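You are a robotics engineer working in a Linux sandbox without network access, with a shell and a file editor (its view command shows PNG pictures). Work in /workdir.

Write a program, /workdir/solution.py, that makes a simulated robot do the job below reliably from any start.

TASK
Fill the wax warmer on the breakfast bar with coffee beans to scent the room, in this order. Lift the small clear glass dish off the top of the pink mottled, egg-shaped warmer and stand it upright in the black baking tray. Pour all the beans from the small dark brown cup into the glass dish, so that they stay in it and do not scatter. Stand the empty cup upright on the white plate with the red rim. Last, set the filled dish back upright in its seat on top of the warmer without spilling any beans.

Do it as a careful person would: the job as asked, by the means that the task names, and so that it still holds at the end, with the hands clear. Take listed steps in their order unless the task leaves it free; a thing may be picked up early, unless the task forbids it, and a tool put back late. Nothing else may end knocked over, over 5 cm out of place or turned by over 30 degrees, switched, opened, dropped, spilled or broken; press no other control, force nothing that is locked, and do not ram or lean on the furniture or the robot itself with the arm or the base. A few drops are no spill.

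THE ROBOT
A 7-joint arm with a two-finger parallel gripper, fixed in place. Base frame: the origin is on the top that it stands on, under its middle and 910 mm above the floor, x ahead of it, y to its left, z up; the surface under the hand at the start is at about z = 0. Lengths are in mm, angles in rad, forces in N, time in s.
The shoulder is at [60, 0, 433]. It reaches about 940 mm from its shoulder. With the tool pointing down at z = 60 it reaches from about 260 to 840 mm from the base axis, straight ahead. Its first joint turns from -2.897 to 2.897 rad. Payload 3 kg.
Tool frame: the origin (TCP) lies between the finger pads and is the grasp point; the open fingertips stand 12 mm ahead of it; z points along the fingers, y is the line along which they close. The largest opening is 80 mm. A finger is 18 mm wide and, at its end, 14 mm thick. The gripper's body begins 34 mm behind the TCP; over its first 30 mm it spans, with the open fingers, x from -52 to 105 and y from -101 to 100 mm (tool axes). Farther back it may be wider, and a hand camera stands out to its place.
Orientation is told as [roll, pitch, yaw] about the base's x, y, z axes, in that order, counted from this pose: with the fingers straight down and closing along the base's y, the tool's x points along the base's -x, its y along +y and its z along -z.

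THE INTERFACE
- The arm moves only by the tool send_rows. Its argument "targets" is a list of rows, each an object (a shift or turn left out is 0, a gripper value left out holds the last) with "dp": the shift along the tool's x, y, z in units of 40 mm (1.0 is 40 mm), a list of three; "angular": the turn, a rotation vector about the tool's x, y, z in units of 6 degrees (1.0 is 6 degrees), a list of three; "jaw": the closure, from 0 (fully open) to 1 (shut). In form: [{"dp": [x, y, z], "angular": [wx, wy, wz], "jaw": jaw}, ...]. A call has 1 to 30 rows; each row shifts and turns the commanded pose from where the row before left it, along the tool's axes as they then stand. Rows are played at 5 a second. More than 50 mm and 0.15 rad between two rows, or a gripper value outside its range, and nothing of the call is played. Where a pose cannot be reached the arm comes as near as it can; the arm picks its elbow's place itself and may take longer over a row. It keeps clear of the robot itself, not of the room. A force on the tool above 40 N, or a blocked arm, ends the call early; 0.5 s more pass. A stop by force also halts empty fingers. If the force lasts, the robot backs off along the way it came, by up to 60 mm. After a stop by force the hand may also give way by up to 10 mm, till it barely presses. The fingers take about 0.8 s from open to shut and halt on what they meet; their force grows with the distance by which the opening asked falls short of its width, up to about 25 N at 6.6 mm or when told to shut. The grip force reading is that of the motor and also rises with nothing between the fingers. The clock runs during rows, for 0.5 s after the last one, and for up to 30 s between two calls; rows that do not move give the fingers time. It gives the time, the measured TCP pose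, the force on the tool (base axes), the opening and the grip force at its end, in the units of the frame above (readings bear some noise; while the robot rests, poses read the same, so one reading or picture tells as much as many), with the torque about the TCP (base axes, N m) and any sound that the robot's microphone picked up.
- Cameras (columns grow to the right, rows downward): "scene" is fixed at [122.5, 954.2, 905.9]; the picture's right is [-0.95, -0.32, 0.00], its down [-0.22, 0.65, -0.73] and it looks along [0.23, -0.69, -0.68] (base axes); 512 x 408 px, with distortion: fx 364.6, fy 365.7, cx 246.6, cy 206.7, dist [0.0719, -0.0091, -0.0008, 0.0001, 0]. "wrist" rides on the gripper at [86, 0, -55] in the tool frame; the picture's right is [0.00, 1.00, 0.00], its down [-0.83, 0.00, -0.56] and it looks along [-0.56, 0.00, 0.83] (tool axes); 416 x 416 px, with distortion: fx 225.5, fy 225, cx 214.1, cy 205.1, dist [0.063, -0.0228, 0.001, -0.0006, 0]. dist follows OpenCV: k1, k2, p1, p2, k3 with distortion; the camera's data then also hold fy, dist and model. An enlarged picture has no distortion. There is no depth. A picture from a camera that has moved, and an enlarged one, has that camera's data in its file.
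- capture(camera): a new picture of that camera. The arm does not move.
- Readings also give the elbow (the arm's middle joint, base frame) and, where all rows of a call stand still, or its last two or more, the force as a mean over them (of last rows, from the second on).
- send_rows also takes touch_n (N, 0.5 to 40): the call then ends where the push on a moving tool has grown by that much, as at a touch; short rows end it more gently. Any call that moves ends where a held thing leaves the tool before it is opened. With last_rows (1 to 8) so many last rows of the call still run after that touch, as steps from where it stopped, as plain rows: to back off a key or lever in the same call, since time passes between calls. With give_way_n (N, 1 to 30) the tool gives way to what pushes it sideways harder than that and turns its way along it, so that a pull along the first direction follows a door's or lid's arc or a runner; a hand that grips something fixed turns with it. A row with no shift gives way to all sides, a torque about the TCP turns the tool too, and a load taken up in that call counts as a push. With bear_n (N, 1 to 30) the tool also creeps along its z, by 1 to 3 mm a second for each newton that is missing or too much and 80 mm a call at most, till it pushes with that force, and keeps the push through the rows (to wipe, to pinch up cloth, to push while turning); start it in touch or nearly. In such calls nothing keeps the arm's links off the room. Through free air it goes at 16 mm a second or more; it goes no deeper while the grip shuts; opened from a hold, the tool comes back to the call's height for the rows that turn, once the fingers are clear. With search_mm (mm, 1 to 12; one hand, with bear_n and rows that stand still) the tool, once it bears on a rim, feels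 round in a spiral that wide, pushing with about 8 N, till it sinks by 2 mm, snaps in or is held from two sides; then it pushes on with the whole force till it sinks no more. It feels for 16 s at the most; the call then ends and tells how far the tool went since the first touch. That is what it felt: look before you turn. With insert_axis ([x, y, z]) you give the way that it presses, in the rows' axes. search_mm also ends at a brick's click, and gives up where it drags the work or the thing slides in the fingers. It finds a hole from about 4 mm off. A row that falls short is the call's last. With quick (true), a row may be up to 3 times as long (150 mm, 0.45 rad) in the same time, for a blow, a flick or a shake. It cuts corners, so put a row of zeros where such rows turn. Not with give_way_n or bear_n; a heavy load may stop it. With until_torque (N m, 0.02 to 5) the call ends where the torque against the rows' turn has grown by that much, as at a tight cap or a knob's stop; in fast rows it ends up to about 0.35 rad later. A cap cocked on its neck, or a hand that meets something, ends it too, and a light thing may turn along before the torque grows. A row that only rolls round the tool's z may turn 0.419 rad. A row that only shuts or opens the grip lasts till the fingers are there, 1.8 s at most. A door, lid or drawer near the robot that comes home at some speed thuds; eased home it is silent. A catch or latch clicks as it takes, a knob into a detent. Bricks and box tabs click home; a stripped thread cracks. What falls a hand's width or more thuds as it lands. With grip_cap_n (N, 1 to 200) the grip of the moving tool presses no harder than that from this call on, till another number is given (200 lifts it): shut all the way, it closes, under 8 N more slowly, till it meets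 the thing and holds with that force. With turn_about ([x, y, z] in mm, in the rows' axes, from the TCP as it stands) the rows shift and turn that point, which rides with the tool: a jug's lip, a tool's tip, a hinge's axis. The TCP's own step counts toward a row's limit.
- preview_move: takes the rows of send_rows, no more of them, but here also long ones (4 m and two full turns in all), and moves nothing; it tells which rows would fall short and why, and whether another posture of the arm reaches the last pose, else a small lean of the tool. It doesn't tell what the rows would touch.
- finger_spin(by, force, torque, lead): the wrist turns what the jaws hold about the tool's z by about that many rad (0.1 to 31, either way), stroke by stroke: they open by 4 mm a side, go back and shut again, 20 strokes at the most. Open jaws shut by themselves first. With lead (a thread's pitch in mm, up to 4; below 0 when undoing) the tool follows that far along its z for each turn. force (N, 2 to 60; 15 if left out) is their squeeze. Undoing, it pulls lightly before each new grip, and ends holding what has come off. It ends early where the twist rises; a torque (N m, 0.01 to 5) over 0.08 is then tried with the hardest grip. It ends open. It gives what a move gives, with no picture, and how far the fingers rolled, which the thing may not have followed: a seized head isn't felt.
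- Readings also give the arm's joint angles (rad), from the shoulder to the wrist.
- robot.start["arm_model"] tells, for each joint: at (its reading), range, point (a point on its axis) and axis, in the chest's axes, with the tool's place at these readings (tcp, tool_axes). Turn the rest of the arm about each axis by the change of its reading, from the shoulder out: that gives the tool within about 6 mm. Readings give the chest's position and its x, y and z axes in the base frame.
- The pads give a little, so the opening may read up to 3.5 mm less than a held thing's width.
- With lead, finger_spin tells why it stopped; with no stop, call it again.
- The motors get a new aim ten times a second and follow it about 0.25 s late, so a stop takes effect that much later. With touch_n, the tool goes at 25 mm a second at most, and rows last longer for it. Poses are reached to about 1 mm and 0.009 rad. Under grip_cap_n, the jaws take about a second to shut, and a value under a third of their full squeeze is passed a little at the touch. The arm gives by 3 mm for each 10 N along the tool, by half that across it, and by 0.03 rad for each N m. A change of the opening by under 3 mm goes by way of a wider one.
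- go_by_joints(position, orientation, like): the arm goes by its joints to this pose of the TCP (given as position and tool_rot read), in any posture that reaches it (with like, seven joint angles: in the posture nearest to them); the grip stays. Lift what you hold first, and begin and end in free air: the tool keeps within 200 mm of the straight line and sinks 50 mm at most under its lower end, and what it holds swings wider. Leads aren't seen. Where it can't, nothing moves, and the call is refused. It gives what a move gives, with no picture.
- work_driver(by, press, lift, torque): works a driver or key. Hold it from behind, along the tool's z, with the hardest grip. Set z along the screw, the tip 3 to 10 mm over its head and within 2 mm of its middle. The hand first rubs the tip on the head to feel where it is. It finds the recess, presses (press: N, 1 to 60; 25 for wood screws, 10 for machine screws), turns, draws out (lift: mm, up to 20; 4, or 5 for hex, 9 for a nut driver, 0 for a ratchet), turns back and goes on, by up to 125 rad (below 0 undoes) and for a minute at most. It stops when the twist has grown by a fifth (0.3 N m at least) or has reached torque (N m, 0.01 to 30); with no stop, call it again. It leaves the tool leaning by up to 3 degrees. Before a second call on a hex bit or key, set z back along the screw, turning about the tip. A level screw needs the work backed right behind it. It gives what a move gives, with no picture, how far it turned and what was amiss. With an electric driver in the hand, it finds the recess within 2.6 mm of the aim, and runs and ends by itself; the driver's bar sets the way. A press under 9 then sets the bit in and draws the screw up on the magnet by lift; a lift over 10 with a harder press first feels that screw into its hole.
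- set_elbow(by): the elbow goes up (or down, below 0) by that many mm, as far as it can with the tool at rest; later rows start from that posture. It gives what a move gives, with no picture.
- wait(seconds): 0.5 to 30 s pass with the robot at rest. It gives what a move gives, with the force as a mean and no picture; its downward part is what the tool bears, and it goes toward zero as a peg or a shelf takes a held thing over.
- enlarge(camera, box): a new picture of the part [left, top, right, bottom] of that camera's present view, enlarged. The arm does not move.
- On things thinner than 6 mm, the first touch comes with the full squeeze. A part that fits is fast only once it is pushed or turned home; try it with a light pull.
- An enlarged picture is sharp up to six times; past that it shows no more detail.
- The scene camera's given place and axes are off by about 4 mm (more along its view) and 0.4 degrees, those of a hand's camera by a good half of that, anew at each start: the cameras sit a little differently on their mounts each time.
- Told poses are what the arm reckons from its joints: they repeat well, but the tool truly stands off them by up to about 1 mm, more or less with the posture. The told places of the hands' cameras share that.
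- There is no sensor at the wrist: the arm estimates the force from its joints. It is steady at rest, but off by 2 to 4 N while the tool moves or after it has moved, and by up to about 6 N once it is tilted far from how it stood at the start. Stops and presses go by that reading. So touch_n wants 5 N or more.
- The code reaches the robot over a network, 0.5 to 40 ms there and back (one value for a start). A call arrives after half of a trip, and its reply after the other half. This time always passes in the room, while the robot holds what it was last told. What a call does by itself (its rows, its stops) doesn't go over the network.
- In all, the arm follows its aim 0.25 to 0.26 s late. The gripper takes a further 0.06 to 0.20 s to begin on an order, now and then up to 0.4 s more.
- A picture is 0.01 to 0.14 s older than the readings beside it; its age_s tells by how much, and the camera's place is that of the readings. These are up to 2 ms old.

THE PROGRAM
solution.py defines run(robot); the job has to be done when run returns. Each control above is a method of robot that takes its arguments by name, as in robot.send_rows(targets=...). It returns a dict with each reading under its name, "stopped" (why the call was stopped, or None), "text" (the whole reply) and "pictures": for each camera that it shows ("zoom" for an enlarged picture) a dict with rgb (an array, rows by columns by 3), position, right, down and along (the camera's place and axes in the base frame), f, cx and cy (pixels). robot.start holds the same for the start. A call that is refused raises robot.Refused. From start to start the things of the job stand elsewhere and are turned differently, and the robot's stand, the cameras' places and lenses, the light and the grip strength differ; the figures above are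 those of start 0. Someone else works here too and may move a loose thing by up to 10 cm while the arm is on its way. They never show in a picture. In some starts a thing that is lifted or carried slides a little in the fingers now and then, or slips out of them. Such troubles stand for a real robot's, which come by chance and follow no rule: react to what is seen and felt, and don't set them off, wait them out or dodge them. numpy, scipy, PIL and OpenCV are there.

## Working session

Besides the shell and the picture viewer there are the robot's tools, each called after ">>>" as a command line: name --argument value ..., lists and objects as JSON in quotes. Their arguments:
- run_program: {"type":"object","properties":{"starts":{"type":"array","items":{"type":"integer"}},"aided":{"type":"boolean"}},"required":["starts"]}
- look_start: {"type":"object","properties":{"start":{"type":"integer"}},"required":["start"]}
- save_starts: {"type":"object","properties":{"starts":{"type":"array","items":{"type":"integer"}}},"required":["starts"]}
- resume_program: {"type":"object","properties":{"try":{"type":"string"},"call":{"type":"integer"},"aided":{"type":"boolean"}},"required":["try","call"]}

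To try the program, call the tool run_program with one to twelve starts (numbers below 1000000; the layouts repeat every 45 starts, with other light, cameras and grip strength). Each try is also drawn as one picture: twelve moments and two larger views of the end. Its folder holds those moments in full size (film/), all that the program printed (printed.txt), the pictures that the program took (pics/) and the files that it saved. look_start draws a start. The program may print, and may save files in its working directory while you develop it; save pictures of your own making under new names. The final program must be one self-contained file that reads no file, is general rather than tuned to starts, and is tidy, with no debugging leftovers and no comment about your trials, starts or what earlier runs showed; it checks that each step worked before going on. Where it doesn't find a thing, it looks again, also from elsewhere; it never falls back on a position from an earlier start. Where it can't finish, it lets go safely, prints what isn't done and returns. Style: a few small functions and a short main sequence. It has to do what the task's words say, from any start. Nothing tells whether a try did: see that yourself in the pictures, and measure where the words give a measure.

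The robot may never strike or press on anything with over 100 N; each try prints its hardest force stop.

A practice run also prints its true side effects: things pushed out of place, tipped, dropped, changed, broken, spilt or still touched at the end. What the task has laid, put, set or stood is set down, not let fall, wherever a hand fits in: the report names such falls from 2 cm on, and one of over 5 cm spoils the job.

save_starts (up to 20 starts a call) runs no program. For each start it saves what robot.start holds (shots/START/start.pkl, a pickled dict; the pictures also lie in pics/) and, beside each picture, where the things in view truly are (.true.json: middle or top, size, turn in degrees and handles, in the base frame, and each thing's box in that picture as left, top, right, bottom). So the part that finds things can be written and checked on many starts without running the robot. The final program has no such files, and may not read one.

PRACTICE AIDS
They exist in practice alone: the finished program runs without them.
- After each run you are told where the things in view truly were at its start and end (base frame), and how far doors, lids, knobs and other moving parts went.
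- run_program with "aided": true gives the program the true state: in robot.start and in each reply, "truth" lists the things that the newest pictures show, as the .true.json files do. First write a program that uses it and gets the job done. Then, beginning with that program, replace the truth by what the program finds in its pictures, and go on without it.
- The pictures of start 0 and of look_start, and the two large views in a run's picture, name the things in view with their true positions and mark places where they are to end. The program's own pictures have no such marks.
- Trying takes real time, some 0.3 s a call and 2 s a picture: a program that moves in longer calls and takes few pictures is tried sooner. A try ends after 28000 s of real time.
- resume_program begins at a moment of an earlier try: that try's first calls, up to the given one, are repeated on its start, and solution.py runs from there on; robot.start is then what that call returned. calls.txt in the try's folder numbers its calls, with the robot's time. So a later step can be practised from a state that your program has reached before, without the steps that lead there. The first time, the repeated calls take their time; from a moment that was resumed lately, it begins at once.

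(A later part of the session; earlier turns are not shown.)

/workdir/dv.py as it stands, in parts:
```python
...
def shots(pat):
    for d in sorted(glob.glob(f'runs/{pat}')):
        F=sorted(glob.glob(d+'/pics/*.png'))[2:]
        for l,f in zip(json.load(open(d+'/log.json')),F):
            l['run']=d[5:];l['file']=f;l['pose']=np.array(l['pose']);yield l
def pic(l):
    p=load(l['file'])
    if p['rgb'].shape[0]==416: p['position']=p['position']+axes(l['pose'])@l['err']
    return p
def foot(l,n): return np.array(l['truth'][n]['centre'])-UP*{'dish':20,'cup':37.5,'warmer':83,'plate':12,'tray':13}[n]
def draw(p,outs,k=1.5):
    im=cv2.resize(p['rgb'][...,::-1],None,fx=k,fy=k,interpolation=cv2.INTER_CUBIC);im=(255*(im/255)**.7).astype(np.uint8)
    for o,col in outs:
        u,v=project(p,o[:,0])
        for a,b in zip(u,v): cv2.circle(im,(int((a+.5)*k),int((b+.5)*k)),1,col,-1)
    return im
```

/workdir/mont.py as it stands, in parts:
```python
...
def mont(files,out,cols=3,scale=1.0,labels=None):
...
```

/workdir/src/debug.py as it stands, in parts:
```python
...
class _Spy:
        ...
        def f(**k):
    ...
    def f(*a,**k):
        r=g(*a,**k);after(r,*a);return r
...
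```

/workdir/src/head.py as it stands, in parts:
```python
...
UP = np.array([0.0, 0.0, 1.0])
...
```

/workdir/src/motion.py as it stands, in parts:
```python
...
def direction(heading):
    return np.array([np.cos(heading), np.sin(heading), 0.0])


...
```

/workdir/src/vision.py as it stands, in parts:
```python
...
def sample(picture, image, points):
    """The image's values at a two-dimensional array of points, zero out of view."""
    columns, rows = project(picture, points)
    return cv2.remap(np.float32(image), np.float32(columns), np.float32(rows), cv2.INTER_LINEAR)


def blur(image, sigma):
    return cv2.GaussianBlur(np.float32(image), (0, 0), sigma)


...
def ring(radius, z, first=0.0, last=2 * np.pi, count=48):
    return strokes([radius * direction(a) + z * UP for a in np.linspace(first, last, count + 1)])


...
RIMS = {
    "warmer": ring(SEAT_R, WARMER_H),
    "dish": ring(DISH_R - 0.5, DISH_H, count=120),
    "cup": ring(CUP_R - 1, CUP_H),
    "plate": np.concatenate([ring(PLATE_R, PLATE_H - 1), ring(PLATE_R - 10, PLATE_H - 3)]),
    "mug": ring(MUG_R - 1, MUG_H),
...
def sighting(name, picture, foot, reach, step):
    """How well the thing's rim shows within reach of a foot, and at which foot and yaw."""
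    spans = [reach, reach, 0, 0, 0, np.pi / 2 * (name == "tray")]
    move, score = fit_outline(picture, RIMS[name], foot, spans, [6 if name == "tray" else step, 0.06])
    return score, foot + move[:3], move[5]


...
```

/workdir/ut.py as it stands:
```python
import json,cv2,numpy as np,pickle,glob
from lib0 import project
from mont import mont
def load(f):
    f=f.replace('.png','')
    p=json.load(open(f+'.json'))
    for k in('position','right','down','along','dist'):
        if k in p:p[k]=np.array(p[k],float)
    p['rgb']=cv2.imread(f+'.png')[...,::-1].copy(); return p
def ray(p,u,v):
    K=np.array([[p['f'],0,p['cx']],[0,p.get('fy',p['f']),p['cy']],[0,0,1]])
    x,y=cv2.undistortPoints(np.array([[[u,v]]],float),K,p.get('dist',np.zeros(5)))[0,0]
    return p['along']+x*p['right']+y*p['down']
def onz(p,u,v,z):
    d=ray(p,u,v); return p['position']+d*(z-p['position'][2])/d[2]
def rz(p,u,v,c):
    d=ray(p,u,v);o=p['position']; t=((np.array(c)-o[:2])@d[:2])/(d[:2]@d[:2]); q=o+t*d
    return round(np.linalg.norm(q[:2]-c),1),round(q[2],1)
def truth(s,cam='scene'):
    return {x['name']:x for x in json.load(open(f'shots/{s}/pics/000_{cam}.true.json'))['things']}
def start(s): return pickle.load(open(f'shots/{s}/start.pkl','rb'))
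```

```bash
cd /workdir; for s in 15 9 21; do echo == $s; grep -E '@|!!|cost|preview|stopped' runs/009_start$s/dbg.txt | cut -c1-170 | awk '/cost/{printf "%s;", $0; next}{print}' | sed 's/   */ /g' | head -75; done
```

```text
== 15
 cost 0.03 n 10; cost 0.02 n 10; cost 0.02 n 10; @survey {'warmer': [6.0, -24.0], 'plate': [-1.0, 2.0], 'tray': [4.8, -0.2], 'cup': [-2.8, 1.8], 'mug': [533.0, -44.8, 0.0]}
 cost 0.09 n 78; @update warmer pic 17 moved 24.7 scores [0.28, 0.42] err [-4.2, -1.5]
 cost 0.01 n 66; @update warmer pic 20 moved 3.5 scores [0.46, 0.46] err [-1.0, -3.0]
 cost 0.03 n 399; @update tray pic 24 moved 8.4 scores [0.67, 0.67] err [-3.5, -1.8]
 cost 0.05 n 64; @update dish pic 28 moved 1.8 scores [0.39, 0.39] err [-2.8, -3.0]
 cost 0.38 n 82; @ahead dish pic 32 True 0.33 [-1.5, -0.8] err [-2.1, -2.5]
 !! MOVED dish [750.0, 552.0, 185.0] [751.0, 549.0, 185.0] tilt 0 call 34
 @grip dish pic 36 0.35 [0.2, 38.7, 32.8] -30.0 err [-2.2, 0.7, -3.6] lean 0.3 0
 cost 0.12 n 80; @grip dish pic 41 0.3 [1.1, 38.7, 33.9] -30.0 err [-0.1, 1.7, -4.4] lean -0.1 1
 @update tray pic 41 moved 3.8 scores [0.52, 0.52] err [-3.5, 2.0]
 @grip dish pic 43 0.43 [1.1, 38.7, 34.2] -30.0 err [-0.3, 1.9, -4.2] lean -0.1 1
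45 67.0 [458, 323, 34] [128, -30, -6] F [1, -3, 0] w 6.1 q [0.9, 0.8, -0.1, 2.1, -1.1, 0.5, -0.3] inhand [-4, -37, 13] tilt 0 stopped in row 15: the force on the tool cha
 cost 0.01 n 435; @update dish pic 50 moved 2.9 scores [0.75, 0.75] err [-3.0, 0.5]
 cost 0.02 n 406; @update tray pic 54 moved 1.5 scores [0.69, 0.69] err [-3.5, 0.5]
 cost 0.02 n 437; !! MOVED dish [490.0, 344.0, 24.0] [548.0, 352.0, 24.0] tilt 0 call 56
 !! MOVED dish [548.0, 352.0, 24.0] [552.0, 353.0, 24.0] tilt 0 call 57
 @update dish pic 58 moved 61.3 scores [0.04, 0.48] err [-4.2, -0.6]
 cost 0.01 n 420; @update dish pic 61 moved 1.3 scores [0.76, 0.76] err [-2.9, -0.4]
 cost 0.03 n 92; @update cup pic 64 moved 2.4 scores [0.65, 0.65] err [-2.5, -0.6]
 cost 2.88 n 5; @ahead cup pic 71 True 0.42 [4.2, -0.4] err [-0.6, 0.3]
 @grip cup pic 75 0.58 [-4.8, 0.0, 61.9] 45.4 err [1.5, 1.4, 1.6] lean 0.3 0
 cost 0.16 n 106; @grip cup pic 81 0.4 [-4.8, 0.0, 62.1] 44.4 err [-2.7, 1.3, -1.3] lean 63.8 64
 @update dish pic 81 moved 0.7 scores [0.42, 0.42] err [-2.4, 0.1]
 @grip cup pic 84 0.43 [-4.8, 0.0, 62.7] 45.6 err [-1.1, 0.7, -2.5] lean 93.1 93
 cost 0.13 n 55; @grip cup pic 93 0.62 [-5.2, 0.0, 61.7] 43.3 err [-2.1, -2.7, 2.1] lean -2.2 1
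 @update plate pic 93 moved 16.1 scores [0.46, 0.46] err [-10.7, -10.9]
 @grip cup pic 95 0.61 [-5.6, 0.0, 61.7] 43.5 err [-2.7, -3.0, 2.6] lean 0.1 1
97 158.8 [250, 132, 74] [-130, 43, 0] F [4, 0, 2] w 70.7 q [0.1, 0.6, 0.4, 2.6, -0.6, 0.9, -2.8] inhand [18, 0, 20] tilt 1 stopped in row 12: the force on the tool change
98 160.0 [250, 132, 74] [-130, 43, 0] F [1, 0, -1] w 70.7 q [0.1, 0.6, 0.4, 2.6, -0.6, 0.9, -2.8] inhand [17, 0, 21] tilt 1 stopped in row 4: the force on the tool change
 cost 0.77 n 111; @update cup pic 106 moved 4.0 scores [0.72, 0.72] err [-0.1, 1.2]
 cost 0.09 n 179; @update plate pic 111 moved 15.2 scores [0.7, 0.7] err [-2.0, 1.5]
 cost 0.21 n 39; @update warmer pic 115 moved 1.4 scores [0.5, 0.5] err [-2.2, -2.3]
 cost 0.08 n 269; @update dish pic 120 moved 2.5 scores [0.76, 0.76] err [-0.4, 1.6]
 cost 0.54 n 104; @ahead dish pic 126 True 0.53 [-1.0, 3.2] err [-0.6, -0.1]
 @grip dish pic 130 0.36 [1.1, 38.7, 33.5] -45.0 err [-0.3, 1.1, -4.0] lean -0.2 0
 cost 0.37 n 15; @grip dish pic 135 0.24 [0.9, 38.7, 33.3] -45.0 err [-0.7, 1.1, -3.9] lean 0.1 0
 @update warmer pic 135 moved 1.9 scores [0.5, 0.5] err [-3.2, -0.6]
 @grip dish pic 137 0.27 [0.9, 38.7, 33.3] -45.0 err [-0.1, 1.1, -4.1] lean 0.1 0
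139 240.1 [732, 516, 194] [159, -45, -6] F [0, -1, 0] w 7.0 q [-2.0, -1.3, 2.4, 1.0, -0.0, 0.6, -1.7] inhand [-9, -37, 11] tilt 0 stopped in row 16: the force on the tool
 cost 0.1 n 31; @update dish pic 146 moved 3.1 scores [0.45, 0.45] err [-2.8, -1.2]
== 9
 cost 0.05 n 10; cost 0.03 n 10; cost 0.03 n 10; @survey {'warmer': [8.0, -12.0], 'plate': [6.8, 4.5], 'tray': [1.0, -3.0], 'cup': [-1.5, -3.8], 'mug': [-23.5, -254.0, 0.0]}
 cost 0.11 n 107; @update warmer pic 17 moved 14.1 scores [0.41, 0.42] err [-1.2, -1.4]
 cost 0.03 n 411; @update tray pic 21 moved 4.0 scores [0.66, 0.66] err [-0.5, 0.8]
 cost 0.04 n 95; @update dish pic 24 moved 2.9 scores [0.24, 0.24] err [-2.0, 1.5]
 cost 0.13 n 251; @ahead dish pic 28 True 0.29 [2.0, -0.8] err [-1.0, 1.3]
 !! MOVED dish [260.0, -820.0, 185.0] [254.0, -819.0, 185.0] tilt 1 call 30
 @grip dish pic 32 0.21 [0.0, 38.7, 29.0] 0.0 err [4.7, 0.5, -0.4] lean 0.2 1
 cost 0.11 n 113; @grip dish pic 37 0.21 [0.0, 38.7, 29.0] 0.0 err [5.8, -0.9, 0.8] lean -0.1 1
 @update tray pic 37 moved 2.7 scores [0.48, 0.48] err [1.0, -1.5]
 @grip dish pic 39 0.38 [3.0, 38.7, 32.0] 0.0 err [2.2, -0.4, -2.5] lean -0.1 1
41 73.9 [352, -369, 34] [6, 0, -6] F [-2, -1, 2] w 2.3 q [-0.9, 0.7, -0.1, 2.3, -0.6, -0.0, -0.4] inhand [5, -36, 13] tilt 1 stopped in row 15: the force on the tool chan
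 cost 0.02 n 424; @update dish pic 46 moved 2.1 scores [0.75, 0.75] err [0.0, 0.3]
 cost 0.02 n 423; @update tray pic 50 moved 1.7 scores [0.67, 0.67] err [0.2, 0.0]
 cost 0.02 n 431; !! MOVED dish [351.0, -407.0, 24.0] [299.0, -384.0, 24.0] tilt 0 call 52
 @update dish pic 54 moved 55.8 scores [0.05, 0.54] err [1.0, -0.1]
 cost 0.01 n 418; @update dish pic 57 moved 0.7 scores [0.76, 0.76] err [0.5, 0.4]
 cost 0.02 n 435; @update cup pic 61 moved 4.3 scores [0.67, 0.67] err [0.6, -0.0]
 cost 0.09 n 72; @ahead cup pic 65 True 0.52 [2.9, 1.4] err [1.7, 1.2]
 @grip cup pic 69 0.51 [0.9, 0.0, 60.0] 43.7 err [-0.9, 0.6, 3.1] lean -1.5 0
 cost 0.14 n 131; @grip cup pic 73 0.59 [0.4, 0.0, 62.6] 42.2 err [0.8, 0.7, -0.2] lean 63.5 66
 @update dish pic 73 moved 1.3 scores [0.47, 0.47] err [0.3, -0.9]
 @grip cup pic 76 0.55 [-1.1, 0.0, 63.5] 44.4 err [-0.4, -0.5, -1.0] lean 94.0 95
 cost 0.29 n 58; @grip cup pic 85 0.42 [-4.2, 0.0, 62.1] 46.9 err [-3.2, -1.3, 2.1] lean 2.6 1
 @update plate pic 85 moved 12.5 scores [0.43, 0.43] err [-3.7, -2.3]
 @grip cup pic 87 0.46 [-3.9, 0.0, 61.9] 45.6 err [-3.3, -1.3, 1.6] lean -1.1 2
89 153.2 [273, -4, 73] [-165, 45, 0] F [-3, -2, 2] w 68.1 q [-0.8, 0.7, 0.7, 2.6, -0.8, 1.0, -2.7] inhand [19, 0, 18] tilt 0 stopped in row 13: the force on the tool chan
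 cost 0.7 n 64; @update cup pic 97 moved 5.5 scores [0.76, 0.76] err [0.7, 0.6]
 cost 0.06 n 170; @update plate pic 102 moved 5.4 scores [0.7, 0.7] err [1.2, -0.3]
 cost 603.64 n 0; cost 610.39 n 0; cost 616.98 n 0; cost 627.15 n 0;== 21
 cost 0.03 n 10; cost 0.02 n 10; cost 0.03 n 10; @survey {'warmer': [-10.0, 11.0], 'plate': [-2.0, -0.2], 'tray': [-1.0, 1.0], 'cup': [-2.2, -6.8], 'mug': [233.0, -266.2, 0.0]}
 cost 0.11 n 69; @update warmer pic 16 moved 14.7 scores [0.52, 0.52] err [1.0, 1.2]
 cost 0.02 n 381; @update tray pic 19 moved 2.2 scores [0.71, 0.71] err [1.2, 1.0]
 cost 0.05 n 54; @update dish pic 23 moved 1.3 scores [0.39, 0.39] err [-0.3, 1.2]
 cost 0.9 n 45; @ahead dish pic 27 True 0.29 [-1.4, -1.9] err [0.8, 1.1]
 @grip dish pic 31 0.26 [0.2, 38.7, 30.9] -45.0 err [1.2, 0.7, -2.1] lean 0.1 0
 cost 0.12 n 33; @grip dish pic 36 0.26 [-0.2, 38.7, 31.6] -45.0 err [1.2, 0.3, -2.3] lean 0.4 2
 @update tray pic 36 moved 1.7 scores [0.68, 0.68] err [-0.2, 0.2]
 @grip dish pic 38 0.41 [-0.2, 38.7, 32.2] -45.0 err [2.0, 0.3, -2.4] lean -0.2 2
40 67.9 [610, -232, 34] [83, -45, -6] F [0, -2, 0] w 2.4 q [-0.1, 0.9, -0.1, 1.8, -1.3, 0.7, -0.4] inhand [-9, -36, 10] tilt 2 stopped in row 15: the force on the tool ch
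 cost 0.02 n 403; @update dish pic 45 moved 0.8 scores [0.73, 0.73] err [0.3, 0.9]
 cost 0.02 n 396; @update tray pic 49 moved 0.8 scores [0.72, 0.72] err [0.5, 0.2]
 cost 0.02 n 413; @update dish pic 52 moved 0.0 scores [0.74, 0.74] err [0.3, 0.9]
 cost 0.02 n 427; @update cup pic 56 moved 7.8 scores [0.7, 0.7] err [0.6, 0.6]
 cost 0.07 n 81; @ahead cup pic 60 True 0.51 [0.5, -0.4] err [0.9, 0.5]
 @grip cup pic 64 0.59 [-2.2, 0.0, 61.6] 44.6 err [1.5, 1.0, 2.1] lean -0.3 0
 cost 0.12 n 100; @grip cup pic 67 0.61 [-0.3, 0.0, 61.9] 43.3 err [0.5, 1.9, 0.8] lean 63.7 65
 @update dish pic 67 moved 0.6 scores [0.47, 0.47] err [-0.0, 0.4]
 @grip cup pic 70 0.64 [0.1, 0.0, 62.3] 42.6 err [0.3, 1.4, -0.7] lean 91.5 94
 cost 0.13 n 57; @grip cup pic 79 0.57 [-0.5, 0.0, 61.5] 43.1 err [-0.5, 0.0, 1.6] lean 0.4 2
 @update plate pic 79 moved 2.0 scores [0.44, 0.44] err [-0.4, 1.0]
 @grip cup pic 81 0.62 [-0.9, 0.0, 61.5] 43.1 err [-1.0, -0.6, 1.8] lean -0.1 1
83 140.8 [303, 69, 73] [-150, 43, 0] F [1, -1, -1] w 67.5 q [-0.6, 0.8, 0.7, 2.5, -0.8, 1.1, -2.7] inhand [18, 0, 19] tilt 2 stopped in row 12: the force on the tool chan
 cost 0.37 n 161; @update cup pic 91 moved 2.4 scores [0.77, 0.77] err [0.7, 0.1]
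 cost 0.04 n 211; @update plate pic 96 moved 1.2 scores [0.64, 0.64] err [-0.4, -0.3]
 cost 119.38 n 0; cost 119.68 n 0; cost 130.89 n 0; cost 136.66 n 0;
```

```bash
cd /workdir && for s in 9 21 15; do echo == $s; cut -c1-130 runs/009_start$s/dbg.txt | awk '/@update plate/{f=1} f' | head -42; done
```

```text
== 9
   @update plate pic 85 moved 12.5 scores [0.43, 0.43] err [-3.7, -2.3]
86 148.9 [273, -3, 106] [-165, 47, 0] F [-1, -1, 1] w 68.1 q [-0.9, 0.6, 0.8, 2.6, -0.7, 1.1, -2.8] inhand [18, 0, 18] tilt 2  
   @grip cup pic 87 0.46 [-3.9, 0.0, 61.9] 45.6 err [-3.3, -1.3, 1.6] lean -1.1 2
88 150.0 [273, -3, 94] [-165, 46, 0] F [-3, 1, 1] w 68.1 q [-0.8, 0.6, 0.7, 2.6, -0.7, 1.0, -2.7] inhand [19, -1, 19] tilt 1  
89 153.2 [273, -4, 73] [-165, 45, 0] F [-3, -2, 2] w 68.1 q [-0.8, 0.7, 0.7, 2.6, -0.8, 1.0, -2.7] inhand [19, 0, 18] tilt 0 stopp
90 154.3 [273, -4, 73] [-165, 45, 0] F [-3, -3, 1] w 80.0 q [-0.8, 0.7, 0.7, 2.6, -0.8, 1.0, -2.7]   
91 156.6 [327, 11, 128] [-165, 45, 0] F [-2, 0, 1] w 80.0 q [-0.8, 0.6, 0.8, 2.5, -0.6, 1.2, -2.8]   
   cost 0.7 n 64
93 159.5 [420, 16, 300] [-165, 45, 0] F [-1, -1, 0] w 80.0 q [-1.0, 0.3, 1.1, 2.3, -0.3, 1.6, -3.1]   
94 166.0 [422, 3, 300] [89, 9, 0] F [-2, 0, 0] w 80.0 q [-1.1, -0.6, 1.1, 2.7, 0.9, 1.0, -2.3]   
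95 171.9 [421, -8, 300] [-1, -22, 0] F [-2, 0, 0] w 80.0 q [-1.5, -0.9, 1.4, 2.5, 0.8, 1.5, -0.7]   
96 173.6 [329, -5, 172] [-1, -22, 0] F [0, 0, 1] w 80.0 q [-1.4, -0.9, 1.7, 2.8, 1.1, 1.2, -0.8]   
   @update cup pic 97 moved 5.5 scores [0.76, 0.76] err [0.7, 0.6]
   cost 0.06 n 170
99 176.2 [421, -7, 300] [-1, -22, 0] F [-1, -1, 0] w 80.0 q [-1.5, -0.9, 1.4, 2.5, 0.8, 1.5, -0.7]   
100 179.1 [452, 73, 300] [29, -43, 0] F [-2, -2, 3] w 80.0 q [-1.6, -0.9, 1.7, 2.1, 0.5, 1.6, -0.8]   
101 180.6 [386, 60, 204] [28, -43, 0] F [-2, -2, 2] w 80.0 q [-1.5, -1.0, 1.8, 2.4, 0.7, 1.4, -0.8]   
   @update plate pic 102 moved 5.4 scores [0.7, 0.7] err [1.2, -0.3]
   cost 603.64 n 0
103 182.9 [386, 60, 234] [28, -43, 0] F [-3, 0, 3] w 80.0 q [-1.5, -1.0, 1.8, 2.4, 0.6, 1.5, -0.8]   
   cost 610.39 n 0
104 185.0 [387, 60, 264] [28, -43, 0] F [-2, 0, 1] w 80.0 q [-1.4, -0.9, 1.7, 2.4, 0.6, 1.5, -0.8]   
   cost 616.98 n 0
105 187.1 [386, 60, 294] [28, -43, 0] F [-2, 0, 1] w 80.0 q [-1.4, -0.9, 1.6, 2.4, 0.5, 1.6, -0.8]   
   cost 627.15 n 0
106 189.2 [387, 61, 324] [28, -43, 0] F [-2, 0, 1] w 80.0 q [-1.3, -0.9, 1.5, 2.4, 0.5, 1.6, -0.8]   
cpu 29.129829078
== 21
   @update plate pic 79 moved 2.0 scores [0.44, 0.44] err [-0.4, 1.0]
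80 136.7 [302, 68, 106] [-150, 43, 0] F [0, 0, 0] w 67.5 q [-0.7, 0.7, 0.8, 2.6, -0.8, 1.1, -2.7] inhand [18, 0, 19] tilt 1  
   @grip cup pic 81 0.62 [-0.9, 0.0, 61.5] 43.1 err [-1.0, -0.6, 1.8] lean -0.1 1
82 137.8 [302, 68, 94] [-150, 43, 0] F [2, 0, -1] w 67.5 q [-0.6, 0.7, 0.8, 2.6, -0.8, 1.1, -2.7] inhand [17, 0, 19] tilt 2  
83 140.8 [303, 69, 73] [-150, 43, 0] F [1, -1, -1] w 67.5 q [-0.6, 0.8, 0.7, 2.5, -0.8, 1.1, -2.7] inhand [18, 0, 19] tilt 2 stopp
84 141.7 [303, 69, 73] [-150, 43, 0] F [0, -1, -2] w 80.1 q [-0.6, 0.8, 0.7, 2.5, -0.8, 1.1, -2.7]   
85 144.0 [350, 97, 128] [-150, 43, 0] F [0, -1, 0] w 80.1 q [-0.6, 0.7, 0.9, 2.4, -0.7, 1.2, -2.8]   
   cost 0.37 n 161
87 146.7 [423, 120, 301] [-150, 43, 0] F [0, 0, -2] w 80.1 q [-0.8, 0.4, 1.2, 2.2, -0.4, 1.6, -3.0]   
88 153.2 [424, 122, 301] [102, 4, 0] F [-2, -2, 1] w 80.1 q [-0.9, -0.7, 1.2, 2.7, 1.0, 1.0, -2.2]   
89 158.3 [426, 123, 300] [31, -22, 0] F [0, 0, 0] w 80.1 q [-1.2, -1.0, 1.5, 2.4, 0.8, 1.5, -0.9]   
90 160.1 [352, 98, 172] [31, -22, 0] F [0, 0, 0] w 80.1 q [-1.2, -1.0, 1.8, 2.7, 1.1, 1.2, -1.0]   
   @update cup pic 91 moved 2.4 scores [0.77, 0.77] err [0.7, 0.1]
   cost 0.04 n 211
93 162.6 [425, 122, 300] [31, -22, 0] F [-2, -1, 0] w 80.1 q [-1.2, -1.0, 1.5, 2.4, 0.8, 1.5, -0.9]   
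94 164.0 [432, 104, 300] [15, -22, 0] F [0, 0, -1] w 80.1 q [-1.3, -1.0, 1.5, 2.4, 0.8, 1.5, -0.7]   
95 165.3 [360, 85, 241] [16, -22, 0] F [-1, -2, 0] w 80.1 q [-1.1, -1.1, 1.5, 2.7, 1.0, 1.4, -0.8]   
   @update plate pic 96 moved 1.2 scores [0.64, 0.64] err [-0.4, -0.3]
   cost 119.38 n 0
97 167.3 [359, 84, 270] [16, -22, 0] F [1, 0, -2] w 80.1 q [-1.1, -1.1, 1.4, 2.6, 0.9, 1.5, -0.8]   
   cost 119.68 n 0
98 169.2 [359, 84, 301] [16, -22, 0] F [0, -1, -1] w 80.1 q [-1.1, -1.1, 1.3, 2.6, 0.8, 1.5, -0.8]   
   cost 130.89 n 0
99 171.1 [360, 84, 330] [16, -22, 0] F [0, -1, -2] w 80.1 q [-1.0, -1.1, 1.2, 2.6, 0.8, 1.6, -0.8]   
   cost 136.66 n 0
100 173.0 [359, 84, 360] [16, -22, 0] F [0, -1, -2] w 80.1 q [-1.0, -1.1, 1.2, 2.6, 0.7, 1.7, -0.8]   
cpu 27.164865165
== 15
   @update plate pic 93 moved 16.1 scores [0.46, 0.46] err [-10.7, -10.9]
94 154.6 [250, 132, 106] [-129, 43, 0] F [1, -1, -1] w 70.7 q [0.1, 0.5, 0.5, 2.7, -0.5, 0.9, -2.9] inhand [17, 0, 21] tilt 1  
   @grip cup pic 95 0.61 [-5.6, 0.0, 61.7] 43.5 err [-2.7, -3.0, 2.6] lean 0.1 1
96 155.8 [250, 132, 94] [-129, 44, 0] F [1, -2, -1] w 70.7 q [0.1, 0.5, 0.5, 2.6, -0.5, 0.9, -2.9] inhand [17, 0, 20] tilt 1  
97 158.8 [250, 132, 74] [-130, 43, 0] F [4, 0, 2] w 70.7 q [0.1, 0.6, 0.4, 2.6, -0.6, 0.9, -2.8] inhand [18, 0, 20] tilt 1 stopped
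98 160.0 [250, 132, 74] [-130, 43, 0] F [1, 0, -1] w 70.7 q [0.1, 0.6, 0.4, 2.6, -0.6, 0.9, -2.8] inhand [17, 0, 21] tilt 1 stoppe
99 161.0 [250, 132, 74] [-130, 43, 0] F [1, -1, -1] w 79.9 q [0.1, 0.6, 0.4, 2.6, -0.6, 0.9, -2.8]   
100 163.3 [285, 175, 129] [-130, 43, 0] F [0, -2, -1] w 79.9 q [0.1, 0.5, 0.6, 2.5, -0.4, 1.1, -2.9]   
   cost 0.77 n 111
102 166.1 [353, 227, 300] [-130, 43, 0] F [0, -1, -2] w 79.9 q [0.0, 0.2, 0.7, 2.3, -0.2, 1.5, -3.2]   
103 172.6 [361, 218, 300] [124, 8, 0] F [2, -2, 0] w 79.9 q [-0.1, -0.4, 0.7, 2.8, 0.6, 0.8, -2.0]   
104 178.5 [365, 211, 300] [35, -22, 0] F [0, -1, -2] w 79.9 q [-0.7, -0.4, 1.3, 2.5, 0.4, 1.2, -0.4]   
105 180.2 [296, 161, 172] [35, -22, 0] F [1, -1, -1] w 79.9 q [-1.1, -0.3, 1.8, 2.8, 0.6, 0.8, -0.4]   
   @update cup pic 106 moved 4.0 scores [0.72, 0.72] err [-0.1, 1.2]
   cost 0.09 n 179
108 182.8 [366, 210, 300] [35, -22, 0] F [1, -2, -1] w 79.9 q [-0.7, -0.4, 1.3, 2.5, 0.4, 1.2, -0.3]   
109 186.4 [312, 311, 300] [79, -43, 0] F [1, 0, 0] w 79.9 q [-1.0, -0.5, 1.9, 2.2, 0.1, 1.5, -0.6]   
110 187.9 [271, 260, 203] [79, -43, 0] F [1, 1, 1] w 79.9 q [-1.0, -0.6, 2.0, 2.4, 0.2, 1.2, -0.6]   
   @update plate pic 111 moved 15.2 scores [0.7, 0.7] err [-2.0, 1.5]
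   cost 0.21 n 39
113 193.5 [660, 561, 230] [174, -43, 0] F [0, -1, 0] w 79.9 q [-1.9, -1.1, 2.5, 1.3, -0.2, 0.5, -1.9]   
114 194.2 [660, 559, 229] [174, -43, 0] F [0, -1, 0] w 79.9 q [-1.9, -1.1, 2.5, 1.3, -0.2, 0.5, -1.9]   
   @update warmer pic 115 moved 1.4 scores [0.5, 0.5] err [-2.2, -2.3]
   cost 0.08 n 269
117 196.9 [567, 472, 300] [174, -43, 0] F [-1, -1, 0] w 79.9 q [-1.5, -0.7, 2.2, 2.0, -0.3, 0.3, -1.8]   
118 203.1 [526, 368, 300] [66, -22, 0] F [1, -1, -1] w 79.9 q [-1.6, -0.7, 2.2, 1.7, 0.4, 1.4, -0.7]   
119 205.4 [573, 407, 81] [66, -22, 0] F [1, -2, -1] w 79.9 q [-1.9, -1.2, 2.4, 1.3, 0.6, 1.2, -0.7]   
   @update dish pic 120 moved 2.5 scores [0.76, 0.76] err [-0.4, 1.6]
121 207.5 [573, 408, 81] [66, -22, 0] F [1, -2, -1] w 25.7 q [-1.9, -1.2, 2.4, 1.3, 0.6, 1.2, -0.7]   
   cost 0.54 n 104
123 212.7 [573, 408, 270] [66, -22, 0] F [1, -1, -1] w 25.7 q [-1.8, -0.9, 2.2, 1.4, 0.5, 1.5, -0.7]   
124 218.4 [535, 319, 270] [156, -45, -6] F [1, 0, 0] w 25.7 q [-1.2, -0.7, 1.9, 2.4, -0.3, 0.1, -1.4]   
125 220.3 [536, 319, 88] [156, -45, -6] F [0, -1, -1] w 25.7 q [-1.5, -1.2, 2.2, 2.2, -0.2, -0.1, -1.2]   
   @ahead dish pic 126 True 0.53 [-1.0, 3.2] err [-0.6, -0.1]
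127 223.5 [536, 318, 32] [156, -45, -6] F [1, -1, 1] w 25.7 q [-1.5, -1.3, 2.3, 2.1, -0.2, -0.1, -1.2]   
128 224.7 [536, 318, 33] [156, -45, -6] F [1, -1, 1] w 7.0 q [-1.5, -1.3, 2.3, 2.1, -0.2, -0.1, -1.2]   
129 226.6 [536, 318, 72] [156, -45, -6] F [-4, -1, -2] w 7.0 q [-1.5, -1.2, 2.3, 2.2, -0.3, -0.1, -1.2] inhand [-8, -37, 11] tilt 
   @grip dish pic 130 0.36 [1.1, 38.7, 33.5] -45.0 err [-0.3, 1.1, -4.0] lean -0.2 0
   cost 0.37 n 15
132 229.2 [511, 302, 299] [156, -45, -6] F [1, 1, -1] w 7.0 q [-1.0, -0.7, 1.7, 2.5, -0.4, 0.2, -1.5] inhand [-8, -36, 10] tilt 0 
133 231.3 [550, 493, 301] [159, -45, -6] F [-1, -1, -2] w 7.0 q [-1.4, -0.8, 2.1, 1.9, -0.2, 0.5, -1.5] inhand [-8, -37, 11] tilt 
134 233.2 [641, 585, 213] [159, -45, -6] F [-1, 0, 0] w 7.0 q [-1.8, -1.2, 2.4, 1.1, -0.1, 0.7, -1.6] inhand [-8, -37, 11] tilt 0 
```

```bash
cd /workdir && for s in 19; do echo == $s; grep -E '@|!!|cost|preview|stopped' runs/009_start$s/dbg.txt | cut -c1-170 | awk '/cost/{printf "%s;", $0; next}{print}' | sed 's/   */ /g' | tail -24; done; for s in 7 32 19; do grep -E 'cost|!!' runs/009_start$s/dbg.txt | sed 's/   */ /g' | tr '\n' ';'; echo; done
```

```text
== 19
 @grip cup pic 91 0.54 [-4.3, 0.0, 61.1] 43.5 err [-1.4, 1.3, 1.9] lean 0.5 1
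93 171.0 [268, -127, 72] [148, 44, 0] F [0, -2, 0] w 67.7 q [1.4, -1.0, -2.2, 2.5, -1.0, 1.2, -2.4] inhand [15, 0, 20] tilt 0 stopped in row 13: the force on the tool cha
 cost 0.56 n 155; @update cup pic 101 moved 3.0 scores [0.77, 0.77] err [1.0, -1.1]
 cost 0.07 n 181; @update plate pic 105 moved 2.4 scores [0.62, 0.62] err [0.9, -0.3]
 cost 0.12 n 62; @update warmer pic 110 moved 0.5 scores [0.48, 0.48] err [0.9, 1.7]
 cost 0.03 n 425; @update dish pic 113 moved 0.5 scores [0.75, 0.75] err [0.8, 0.4]
 cost 1.0 n 101; @ahead dish pic 119 True 0.65 [1.9, -2.0] err [0.9, -1.0]
 !! MOVED dish [116.0, -490.0, 24.0] [120.0, -492.0, 24.0] tilt 0 call 121
 @grip dish pic 123 0.33 [-3.9, 38.7, 28.1] 22.0 err [-0.2, -2.0, 1.3] lean -0.1 0
 cost 2.02 n 14; @grip dish pic 127 0.3 [-6.2, 38.7, 28.6] 22.0 err [-0.1, -2.9, 0.8] lean -0.0 1
 @update warmer pic 127 moved 3.8 scores [0.6, 0.6] err [0.9, -2.1]
 @grip dish pic 129 0.42 [-15.0, 38.7, 28.2] 22.0 err [5.9, -9.0, 1.4] lean -0.0 0
131 240.8 [230, -836, 194] [-50, 22, -6] F [0, 1, 1] w 4.4 q [-1.2, 1.2, -0.4, 0.9, 0.7, 0.7, -0.8] inhand [1, -36, 14] tilt 1 stopped in row 14: the force on the tool ch
 cost 0.13 n 12; @update dish pic 139 moved 9.5 scores [0.39, 0.39] err [1.3, -0.7]
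 cost 0.0 n 54; @update warmer pic 143 moved 3.0 scores [0.36, 0.36] err [1.8, 0.8]
 cost 0.0 n 54; @update dish pic 147 moved 2.8 scores [0.38, 0.38] err [-0.3, 1.5]
 cost 0.04 n 106; @ahead dish pic 151 True 0.27 [-2.4, -1.4] err [-0.1, 0.1]
 !! MOVED dish [205.0, -863.0, 185.0] [203.0, -867.0, 185.0] tilt 0 call 153
 @grip dish pic 155 0.26 [1.5, 38.7, 32.6] -30.0 err [1.4, 1.8, -2.9] lean -0.3 0
 cost 0.24 n 25; @grip dish pic 158 0.25 [2.6, 38.7, 29.8] -30.0 err [0.7, 1.0, -0.9] lean 0.2 1
 @update warmer pic 158 moved 0.5 scores [0.6, 0.6] err [1.6, 0.3]
 @grip dish pic 160 0.28 [2.4, 38.7, 30.5] -30.0 err [0.6, 0.8, -1.2] lean -0.1 0
162 283.1 [176, -854, 194] [70, -30, -6] F [-2, 1, 2] w 3.7 q [-1.3, 1.2, -0.3, 1.0, 0.1, 0.5, -2.6] inhand [-4, -37, 13] tilt 0 stopped in row 15: the force on the tool 
 cost 0.06 n 54; @update dish pic 169 moved 0.9 scores [0.39, 0.39] err [-0.2, 1.0]
 cost 0.06 n 10; cost 0.02 n 10; cost 0.02 n 10; cost 0.06 n 256; cost 0.05 n 341; cost 0.01 n 340; cost 0.05 n 272; cost 1.93 n 45; !! MOVED dish [190.0, 770.0, 185.0] [192.0, 768.0, 185.0] tilt 1 call 38; cost 0.57 n 44; cost 0.27 n 315; cost 0.04 n 324; cost 0.09 n 298; cost 0.07 n 408; cost 0.19 n 86; cost 0.58 n 47; cost 0.36 n 50; cost 0.44 n 159; cost 0.11 n 175; cost 0.09 n 266; cost 0.06 n 324; cost 1.65 n 136; !! MOVED dish [24.0, 313.0, 24.0] [22.0, 315.0, 24.0] tilt 0 call 130; cost 0.23 n 55; cost 0.03 n 237;
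 cost 0.03 n 10; cost 0.02 n 10; cost 0.02 n 10; cost 0.06 n 300; cost 0.05 n 221; cost 0.05 n 333; cost 1.44 n 139; !! MOVED dish [643.0, 375.0, 185.0] [642.0, 372.0, 185.0] tilt 0 call 31; cost 0.15 n 55; cost 0.07 n 227; cost 0.06 n 234; cost 0.05 n 206; cost 0.06 n 428; cost 0.11 n 79; cost 1.28 n 24; cost 0.55 n 47; cost 0.39 n 202; cost 0.08 n 219; cost 0.08 n 296; cost 0.04 n 236; cost 1.41 n 115; !! MOVED dish [224.0, 218.0, 24.0] [220.0, 215.0, 24.0] tilt 1 call 122; cost 0.12 n 48; cost 0.01 n 302;
 cost 0.04 n 10; cost 0.02 n 10; cost 0.02 n 10; cost 0.11 n 54; cost 0.0 n 52; cost 0.03 n 411; cost 0.05 n 54; cost 0.91 n 43; !! MOVED dish [210.0, -870.0, 185.0] [207.0, -869.0, 185.0] tilt 0 call 35; cost 0.11 n 40; cost 0.02 n 423; cost 0.02 n 418; cost 0.02 n 412; cost 0.03 n 303; cost 0.05 n 50; cost 0.16 n 146; cost 0.22 n 56; cost 0.56 n 155; cost 0.07 n 181; cost 0.12 n 62; cost 0.03 n 425; cost 1.0 n 101; !! MOVED dish [116.0, -490.0, 24.0] [120.0, -492.0, 24.0] tilt 0 call 121; cost 2.02 n 14; cost 0.13 n 12; cost 0.0 n 54; cost 0.0 n 54; cost 0.04 n 106; !! MOVED dish [205.0, -863.0, 185.0] [203.0, -867.0, 185.0] tilt 0 call 153; cost 0.24 n 25; cost 0.06 n 54;
```

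```bash
cd /workdir && cat > t1.py <<'E'
from dv import *
ims=[];lab=[]
for l in shots('009_*'):
    if l['held']=='cup' and l['pose'][4]<-0.7:
        p=pic(l);ims.append(draw(p,[(ring(43,40,count=24)+foot(l,'dish'),(0,255,0))],1.3));lab.append(l['run'])
mont(ims,'v/a.png',3,1,lab)
E
python3 t1.py
```

```text
(no output)
```

View /workdir/v/a.png

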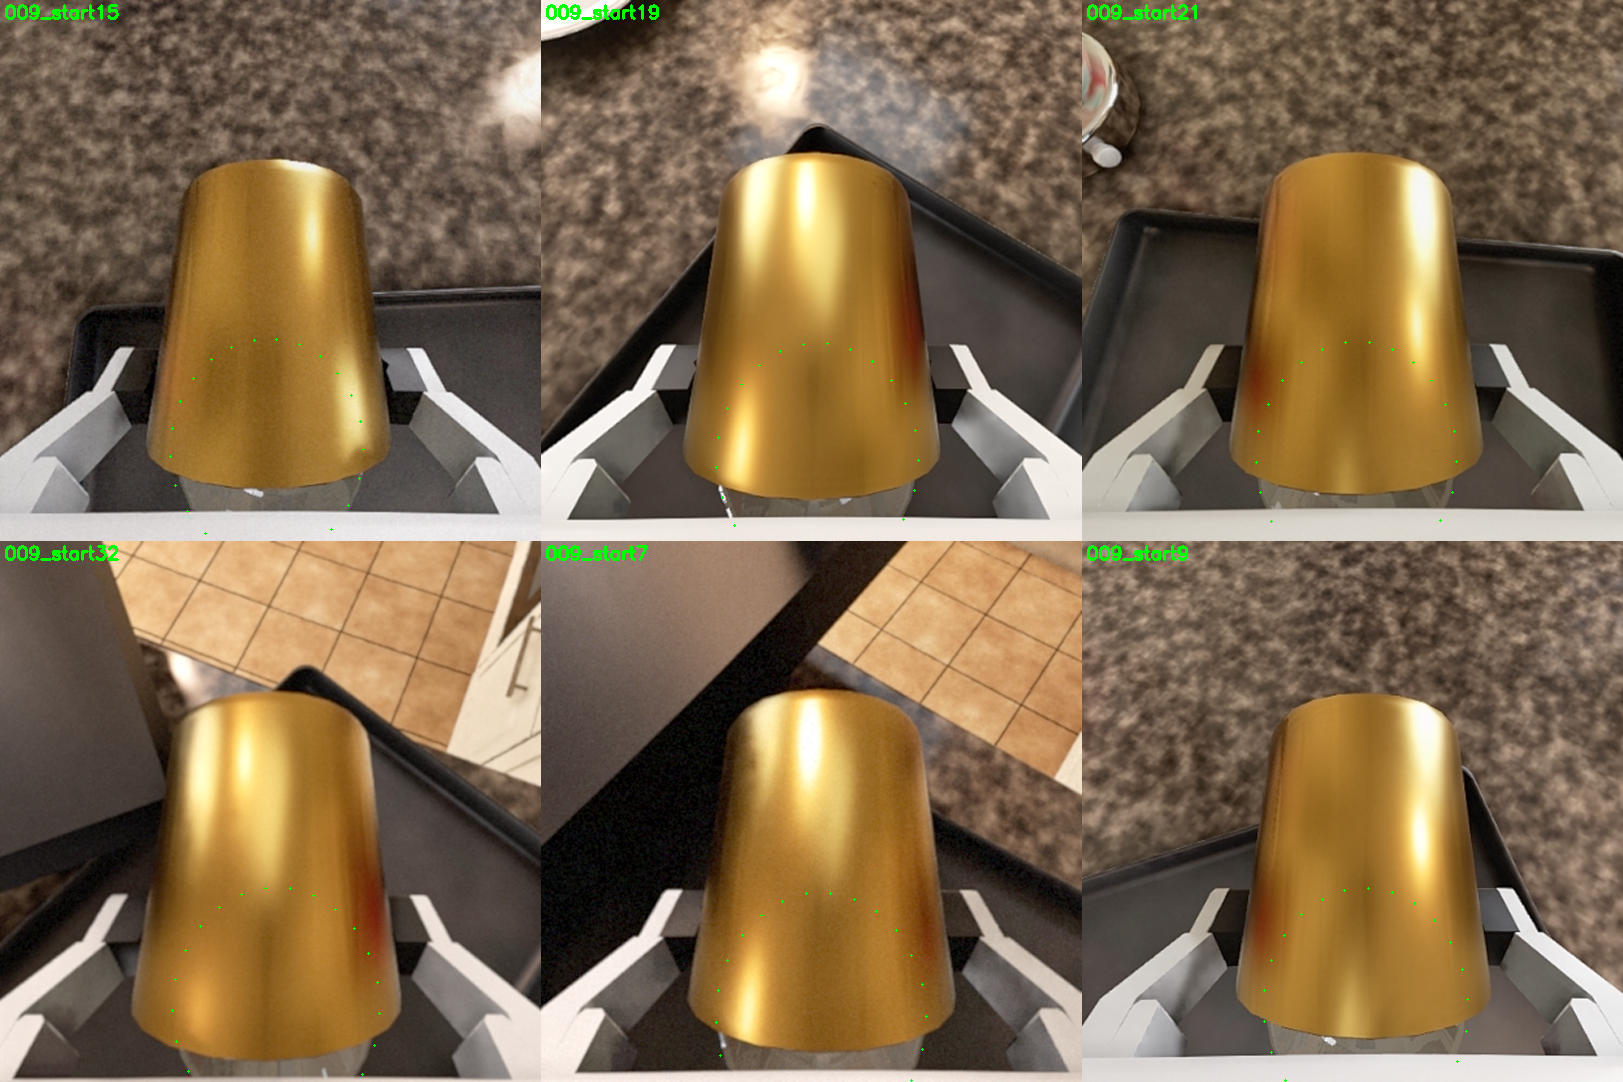

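```bash
cd /workdir && cat > t1.py <<'E'
from dv import *
np.set_printoptions(linewidth=200,suppress=True,precision=2)
ims=[];lab=[]
for l in shots('00[89]_*'):
    pose=l['pose']
    if l['held']=='cup' and pose[4]<-0.7:
        p=pic(l);g=blur(p['rgb'].mean(2),1.5);f=foot(l,'dish')
        for s in (1,-1):
            v=sample(p,g,np.array([[f+40*UP+r*direction(pose[3]+s*a) for a in np.radians(np.arange(50,91,4))] for r in (36,50)]))
            print(l['run'],v[0]/v[1])
    elif l['held'] and pose[2]<115:
        sup={'cup':'plate','dish':'tray'}[l['held']];f=foot(l,sup)
        if np.linalg.norm(f[:2]-pose[:2])<60:
            p=pic(l);step=np.linalg.norm(p["position"]-f-24*UP)/p["f"]*2.5
            a=sighting(sup,p,f,12,step);b=sighting(sup,p,f+[50,-40,0],130,step);c=sighting(sup,p,f+[50,-40,0],12,step)
            print(l['run'],l['n'],sup,round(a[0],2),a[1]-f,'| moved: near',round(c[0],2),'far',round(b[0],2),b[1]-f)
            if sup=='plate': ims.append(draw(p,[(RIMS[sup]+f,(0,255,0))],1.1));lab.append(l['run'])
mont(ims,'v/a.png',4,1,lab)
E
python3 t1.py
```

```text
008_start0 41 tray 0.17 [-1.5  -0.75  0.  ] | moved: near 0.12 far 0.2 [148.25  47.75   0.  ]
008_start0 [ inf  inf 1.77 1.8  1.88 2.19 2.04 1.72 1.7  1.76 1.77]
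008_start0 [ inf  inf 1.77 1.34 1.38 1.49 1.5  1.37 1.29 1.23 1.17]
008_start0 84 plate 0.25 [-12.71  -7.99   0.  ] | moved: near 0.07 far 0.25 [-12.6   -7.89   0.  ]
008_start0 110 tray 0.15 [ 0.  -1.5  0. ] | moved: near 0.1 far 0.22 [182.    46.25   0.  ]
008_start15 42 tray 0.28 [-2.25  1.5   0.  ] | moved: near 0.16 far 0.29 [-2.5  2.   0. ]
008_start2 42 tray 0.21 [15.   -0.75  0.  ] | moved: near 0.09 far 0.24 [31.25 37.25  0.  ]
008_start2 [ inf  inf  inf 3.48 4.02 1.61 1.26 1.22 1.2  1.18 1.18]
008_start2 [ inf  inf  inf 0.7  0.68 0.67 0.67 0.69 0.69 0.73 0.74]
008_start2 90 plate 0.22 [7.24 7.67 0.  ] | moved: near 0.06 far 0.22 [7.28 7.64 0.  ]
008_start2 118 tray 0.27 [0. 0. 0.] | moved: near 0.11 far 0.27 [-34.75 -51.25   0.  ]
008_start2 134 tray 0.26 [2.25 0.75 0.  ] | moved: near 0.13 far 0.27 [30.5  37.25  0.  ]
008_start2 153 tray 0.28 [-0.75  0.    0.  ] | moved: near 0.09 far 0.27 [-34.75 -51.25   0.  ]
009_start15 43 tray 0.26 [-1.5  1.5  0. ] | moved: near 0.13 far 0.26 [-1.    1.25  0.  ]
009_start15 [0.3  0.32 1.06 1.5  1.67 1.64 1.81 2.32 2.53 2.65 2.56]
009_start15 [0.36 0.38 1.17 2.76 3.08 2.84 2.55 2.43 1.24 1.17 1.14]
009_start15 95 plate 0.2 [-14.18  -9.65   0.  ] | moved: near 0.09 far 0.21 [-22.54 -99.27   0.  ]
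009_start15 130 tray 0.2 [-6.75 -6.    0.  ] | moved: near 0.14 far 0.21 [ 86.   -51.25   0.  ]
009_start19 44 tray 0.4 [0.75 0.   0.  ] | moved: near 0.12 far 0.39 [0.5 0.5 0. ]
009_start19 [0.51 0.29 0.3  1.62 2.21 2.33 2.25 2.26 2.09 1.22 1.13]
009_start19 [3.93 0.22 0.22 0.98 3.28 4.75 5.58 5.27 3.72 3.41 3.16]
009_start19 91 plate 0.27 [-10.68   5.42   0.  ] | moved: near 0.04 far 0.27 [-10.65   5.36   0.  ]
009_start19 123 tray 0.17 [ 3.75 -9.    0.  ] | moved: near 0.14 far 0.25 [ 109.25 -172.      0.  ]
009_start21 38 tray 0.25 [1.5 0.  0. ] | moved: near 0.13 far 0.26 [18.5  -3.25  0.  ]
009_start21 [0.88 0.28 0.29 0.28 1.03 1.78 1.84 1.91 1.7  1.44 1.4 ]
009_start21 [0.85 0.44 0.42 0.47 2.02 2.09 2.07 2.06 1.59 1.23 1.22]
009_start21 81 plate 0.25 [-6.42 -6.26  0.  ] | moved: near 0.1 far 0.25 [-6.31 -6.08  0.  ]
009_start32 40 tray 0.21 [-8.25 12.    0.  ] | moved: near 0.12 far 0.21 [-7.   11.75  0.  ]
009_start32 [ inf  inf 1.81 3.05 2.96 2.81 2.93 2.98 1.52 0.96 0.88]
009_start32 [ inf  inf 2.17 3.04 3.41 4.   2.02 1.95 1.98 1.92 1.81]
009_start32 92 plate 0.18 [-9.08  9.23  0.  ] | moved: near 0.04 far 0.24 [-9.93 21.34  0.  ]
009_start32 124 tray 0.22 [-9.   12.75  0.  ] | moved: near 0.12 far 0.18 [56.   0.5  0. ]
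009_start7 47 tray 0.16 [6.75 0.75 0.  ] | moved: near 0.15 far 0.2 [  68. -136.    0.]
009_start7 [ inf  inf  inf 0.35 3.68 4.17 3.93 3.95 2.66 1.39 1.36]
009_start7 [ inf  inf  inf 0.26 3.07 4.96 8.85 9.8  9.3  2.87 2.7 ]
009_start7 100 plate 0.21 [-11.64  -8.65   0.  ] | moved: near 0.07 far 0.21 [-27.84 -16.41   0.  ]
009_start7 132 tray 0.2 [-1.5  1.5  0. ] | moved: near 0.08 far 0.2 [-1.75  2.    0.  ]
009_start9 39 tray 0.17 [ 0.   -0.75  0.  ] | moved: near 0.15 far 0.26 [141.5  -15.25   0.  ]
009_start9 [  inf 26.67  0.29  0.33  0.55  0.87  1.18  1.2   1.22  1.35  1.31]
009_start9 [ inf 1.25 0.4  0.41 1.18 1.6  1.72 1.72 1.83 1.18 1.15]
009_start9 87 plate 0.18 [-7.8  -3.27  0.  ] | moved: near 0.06 far 0.2 [-68.49 -65.88   0.  ]/workdir/t1.py:10: RuntimeWarning: divide by zero encountered in divide
  print(l['run'],v[0]/v[1])
```

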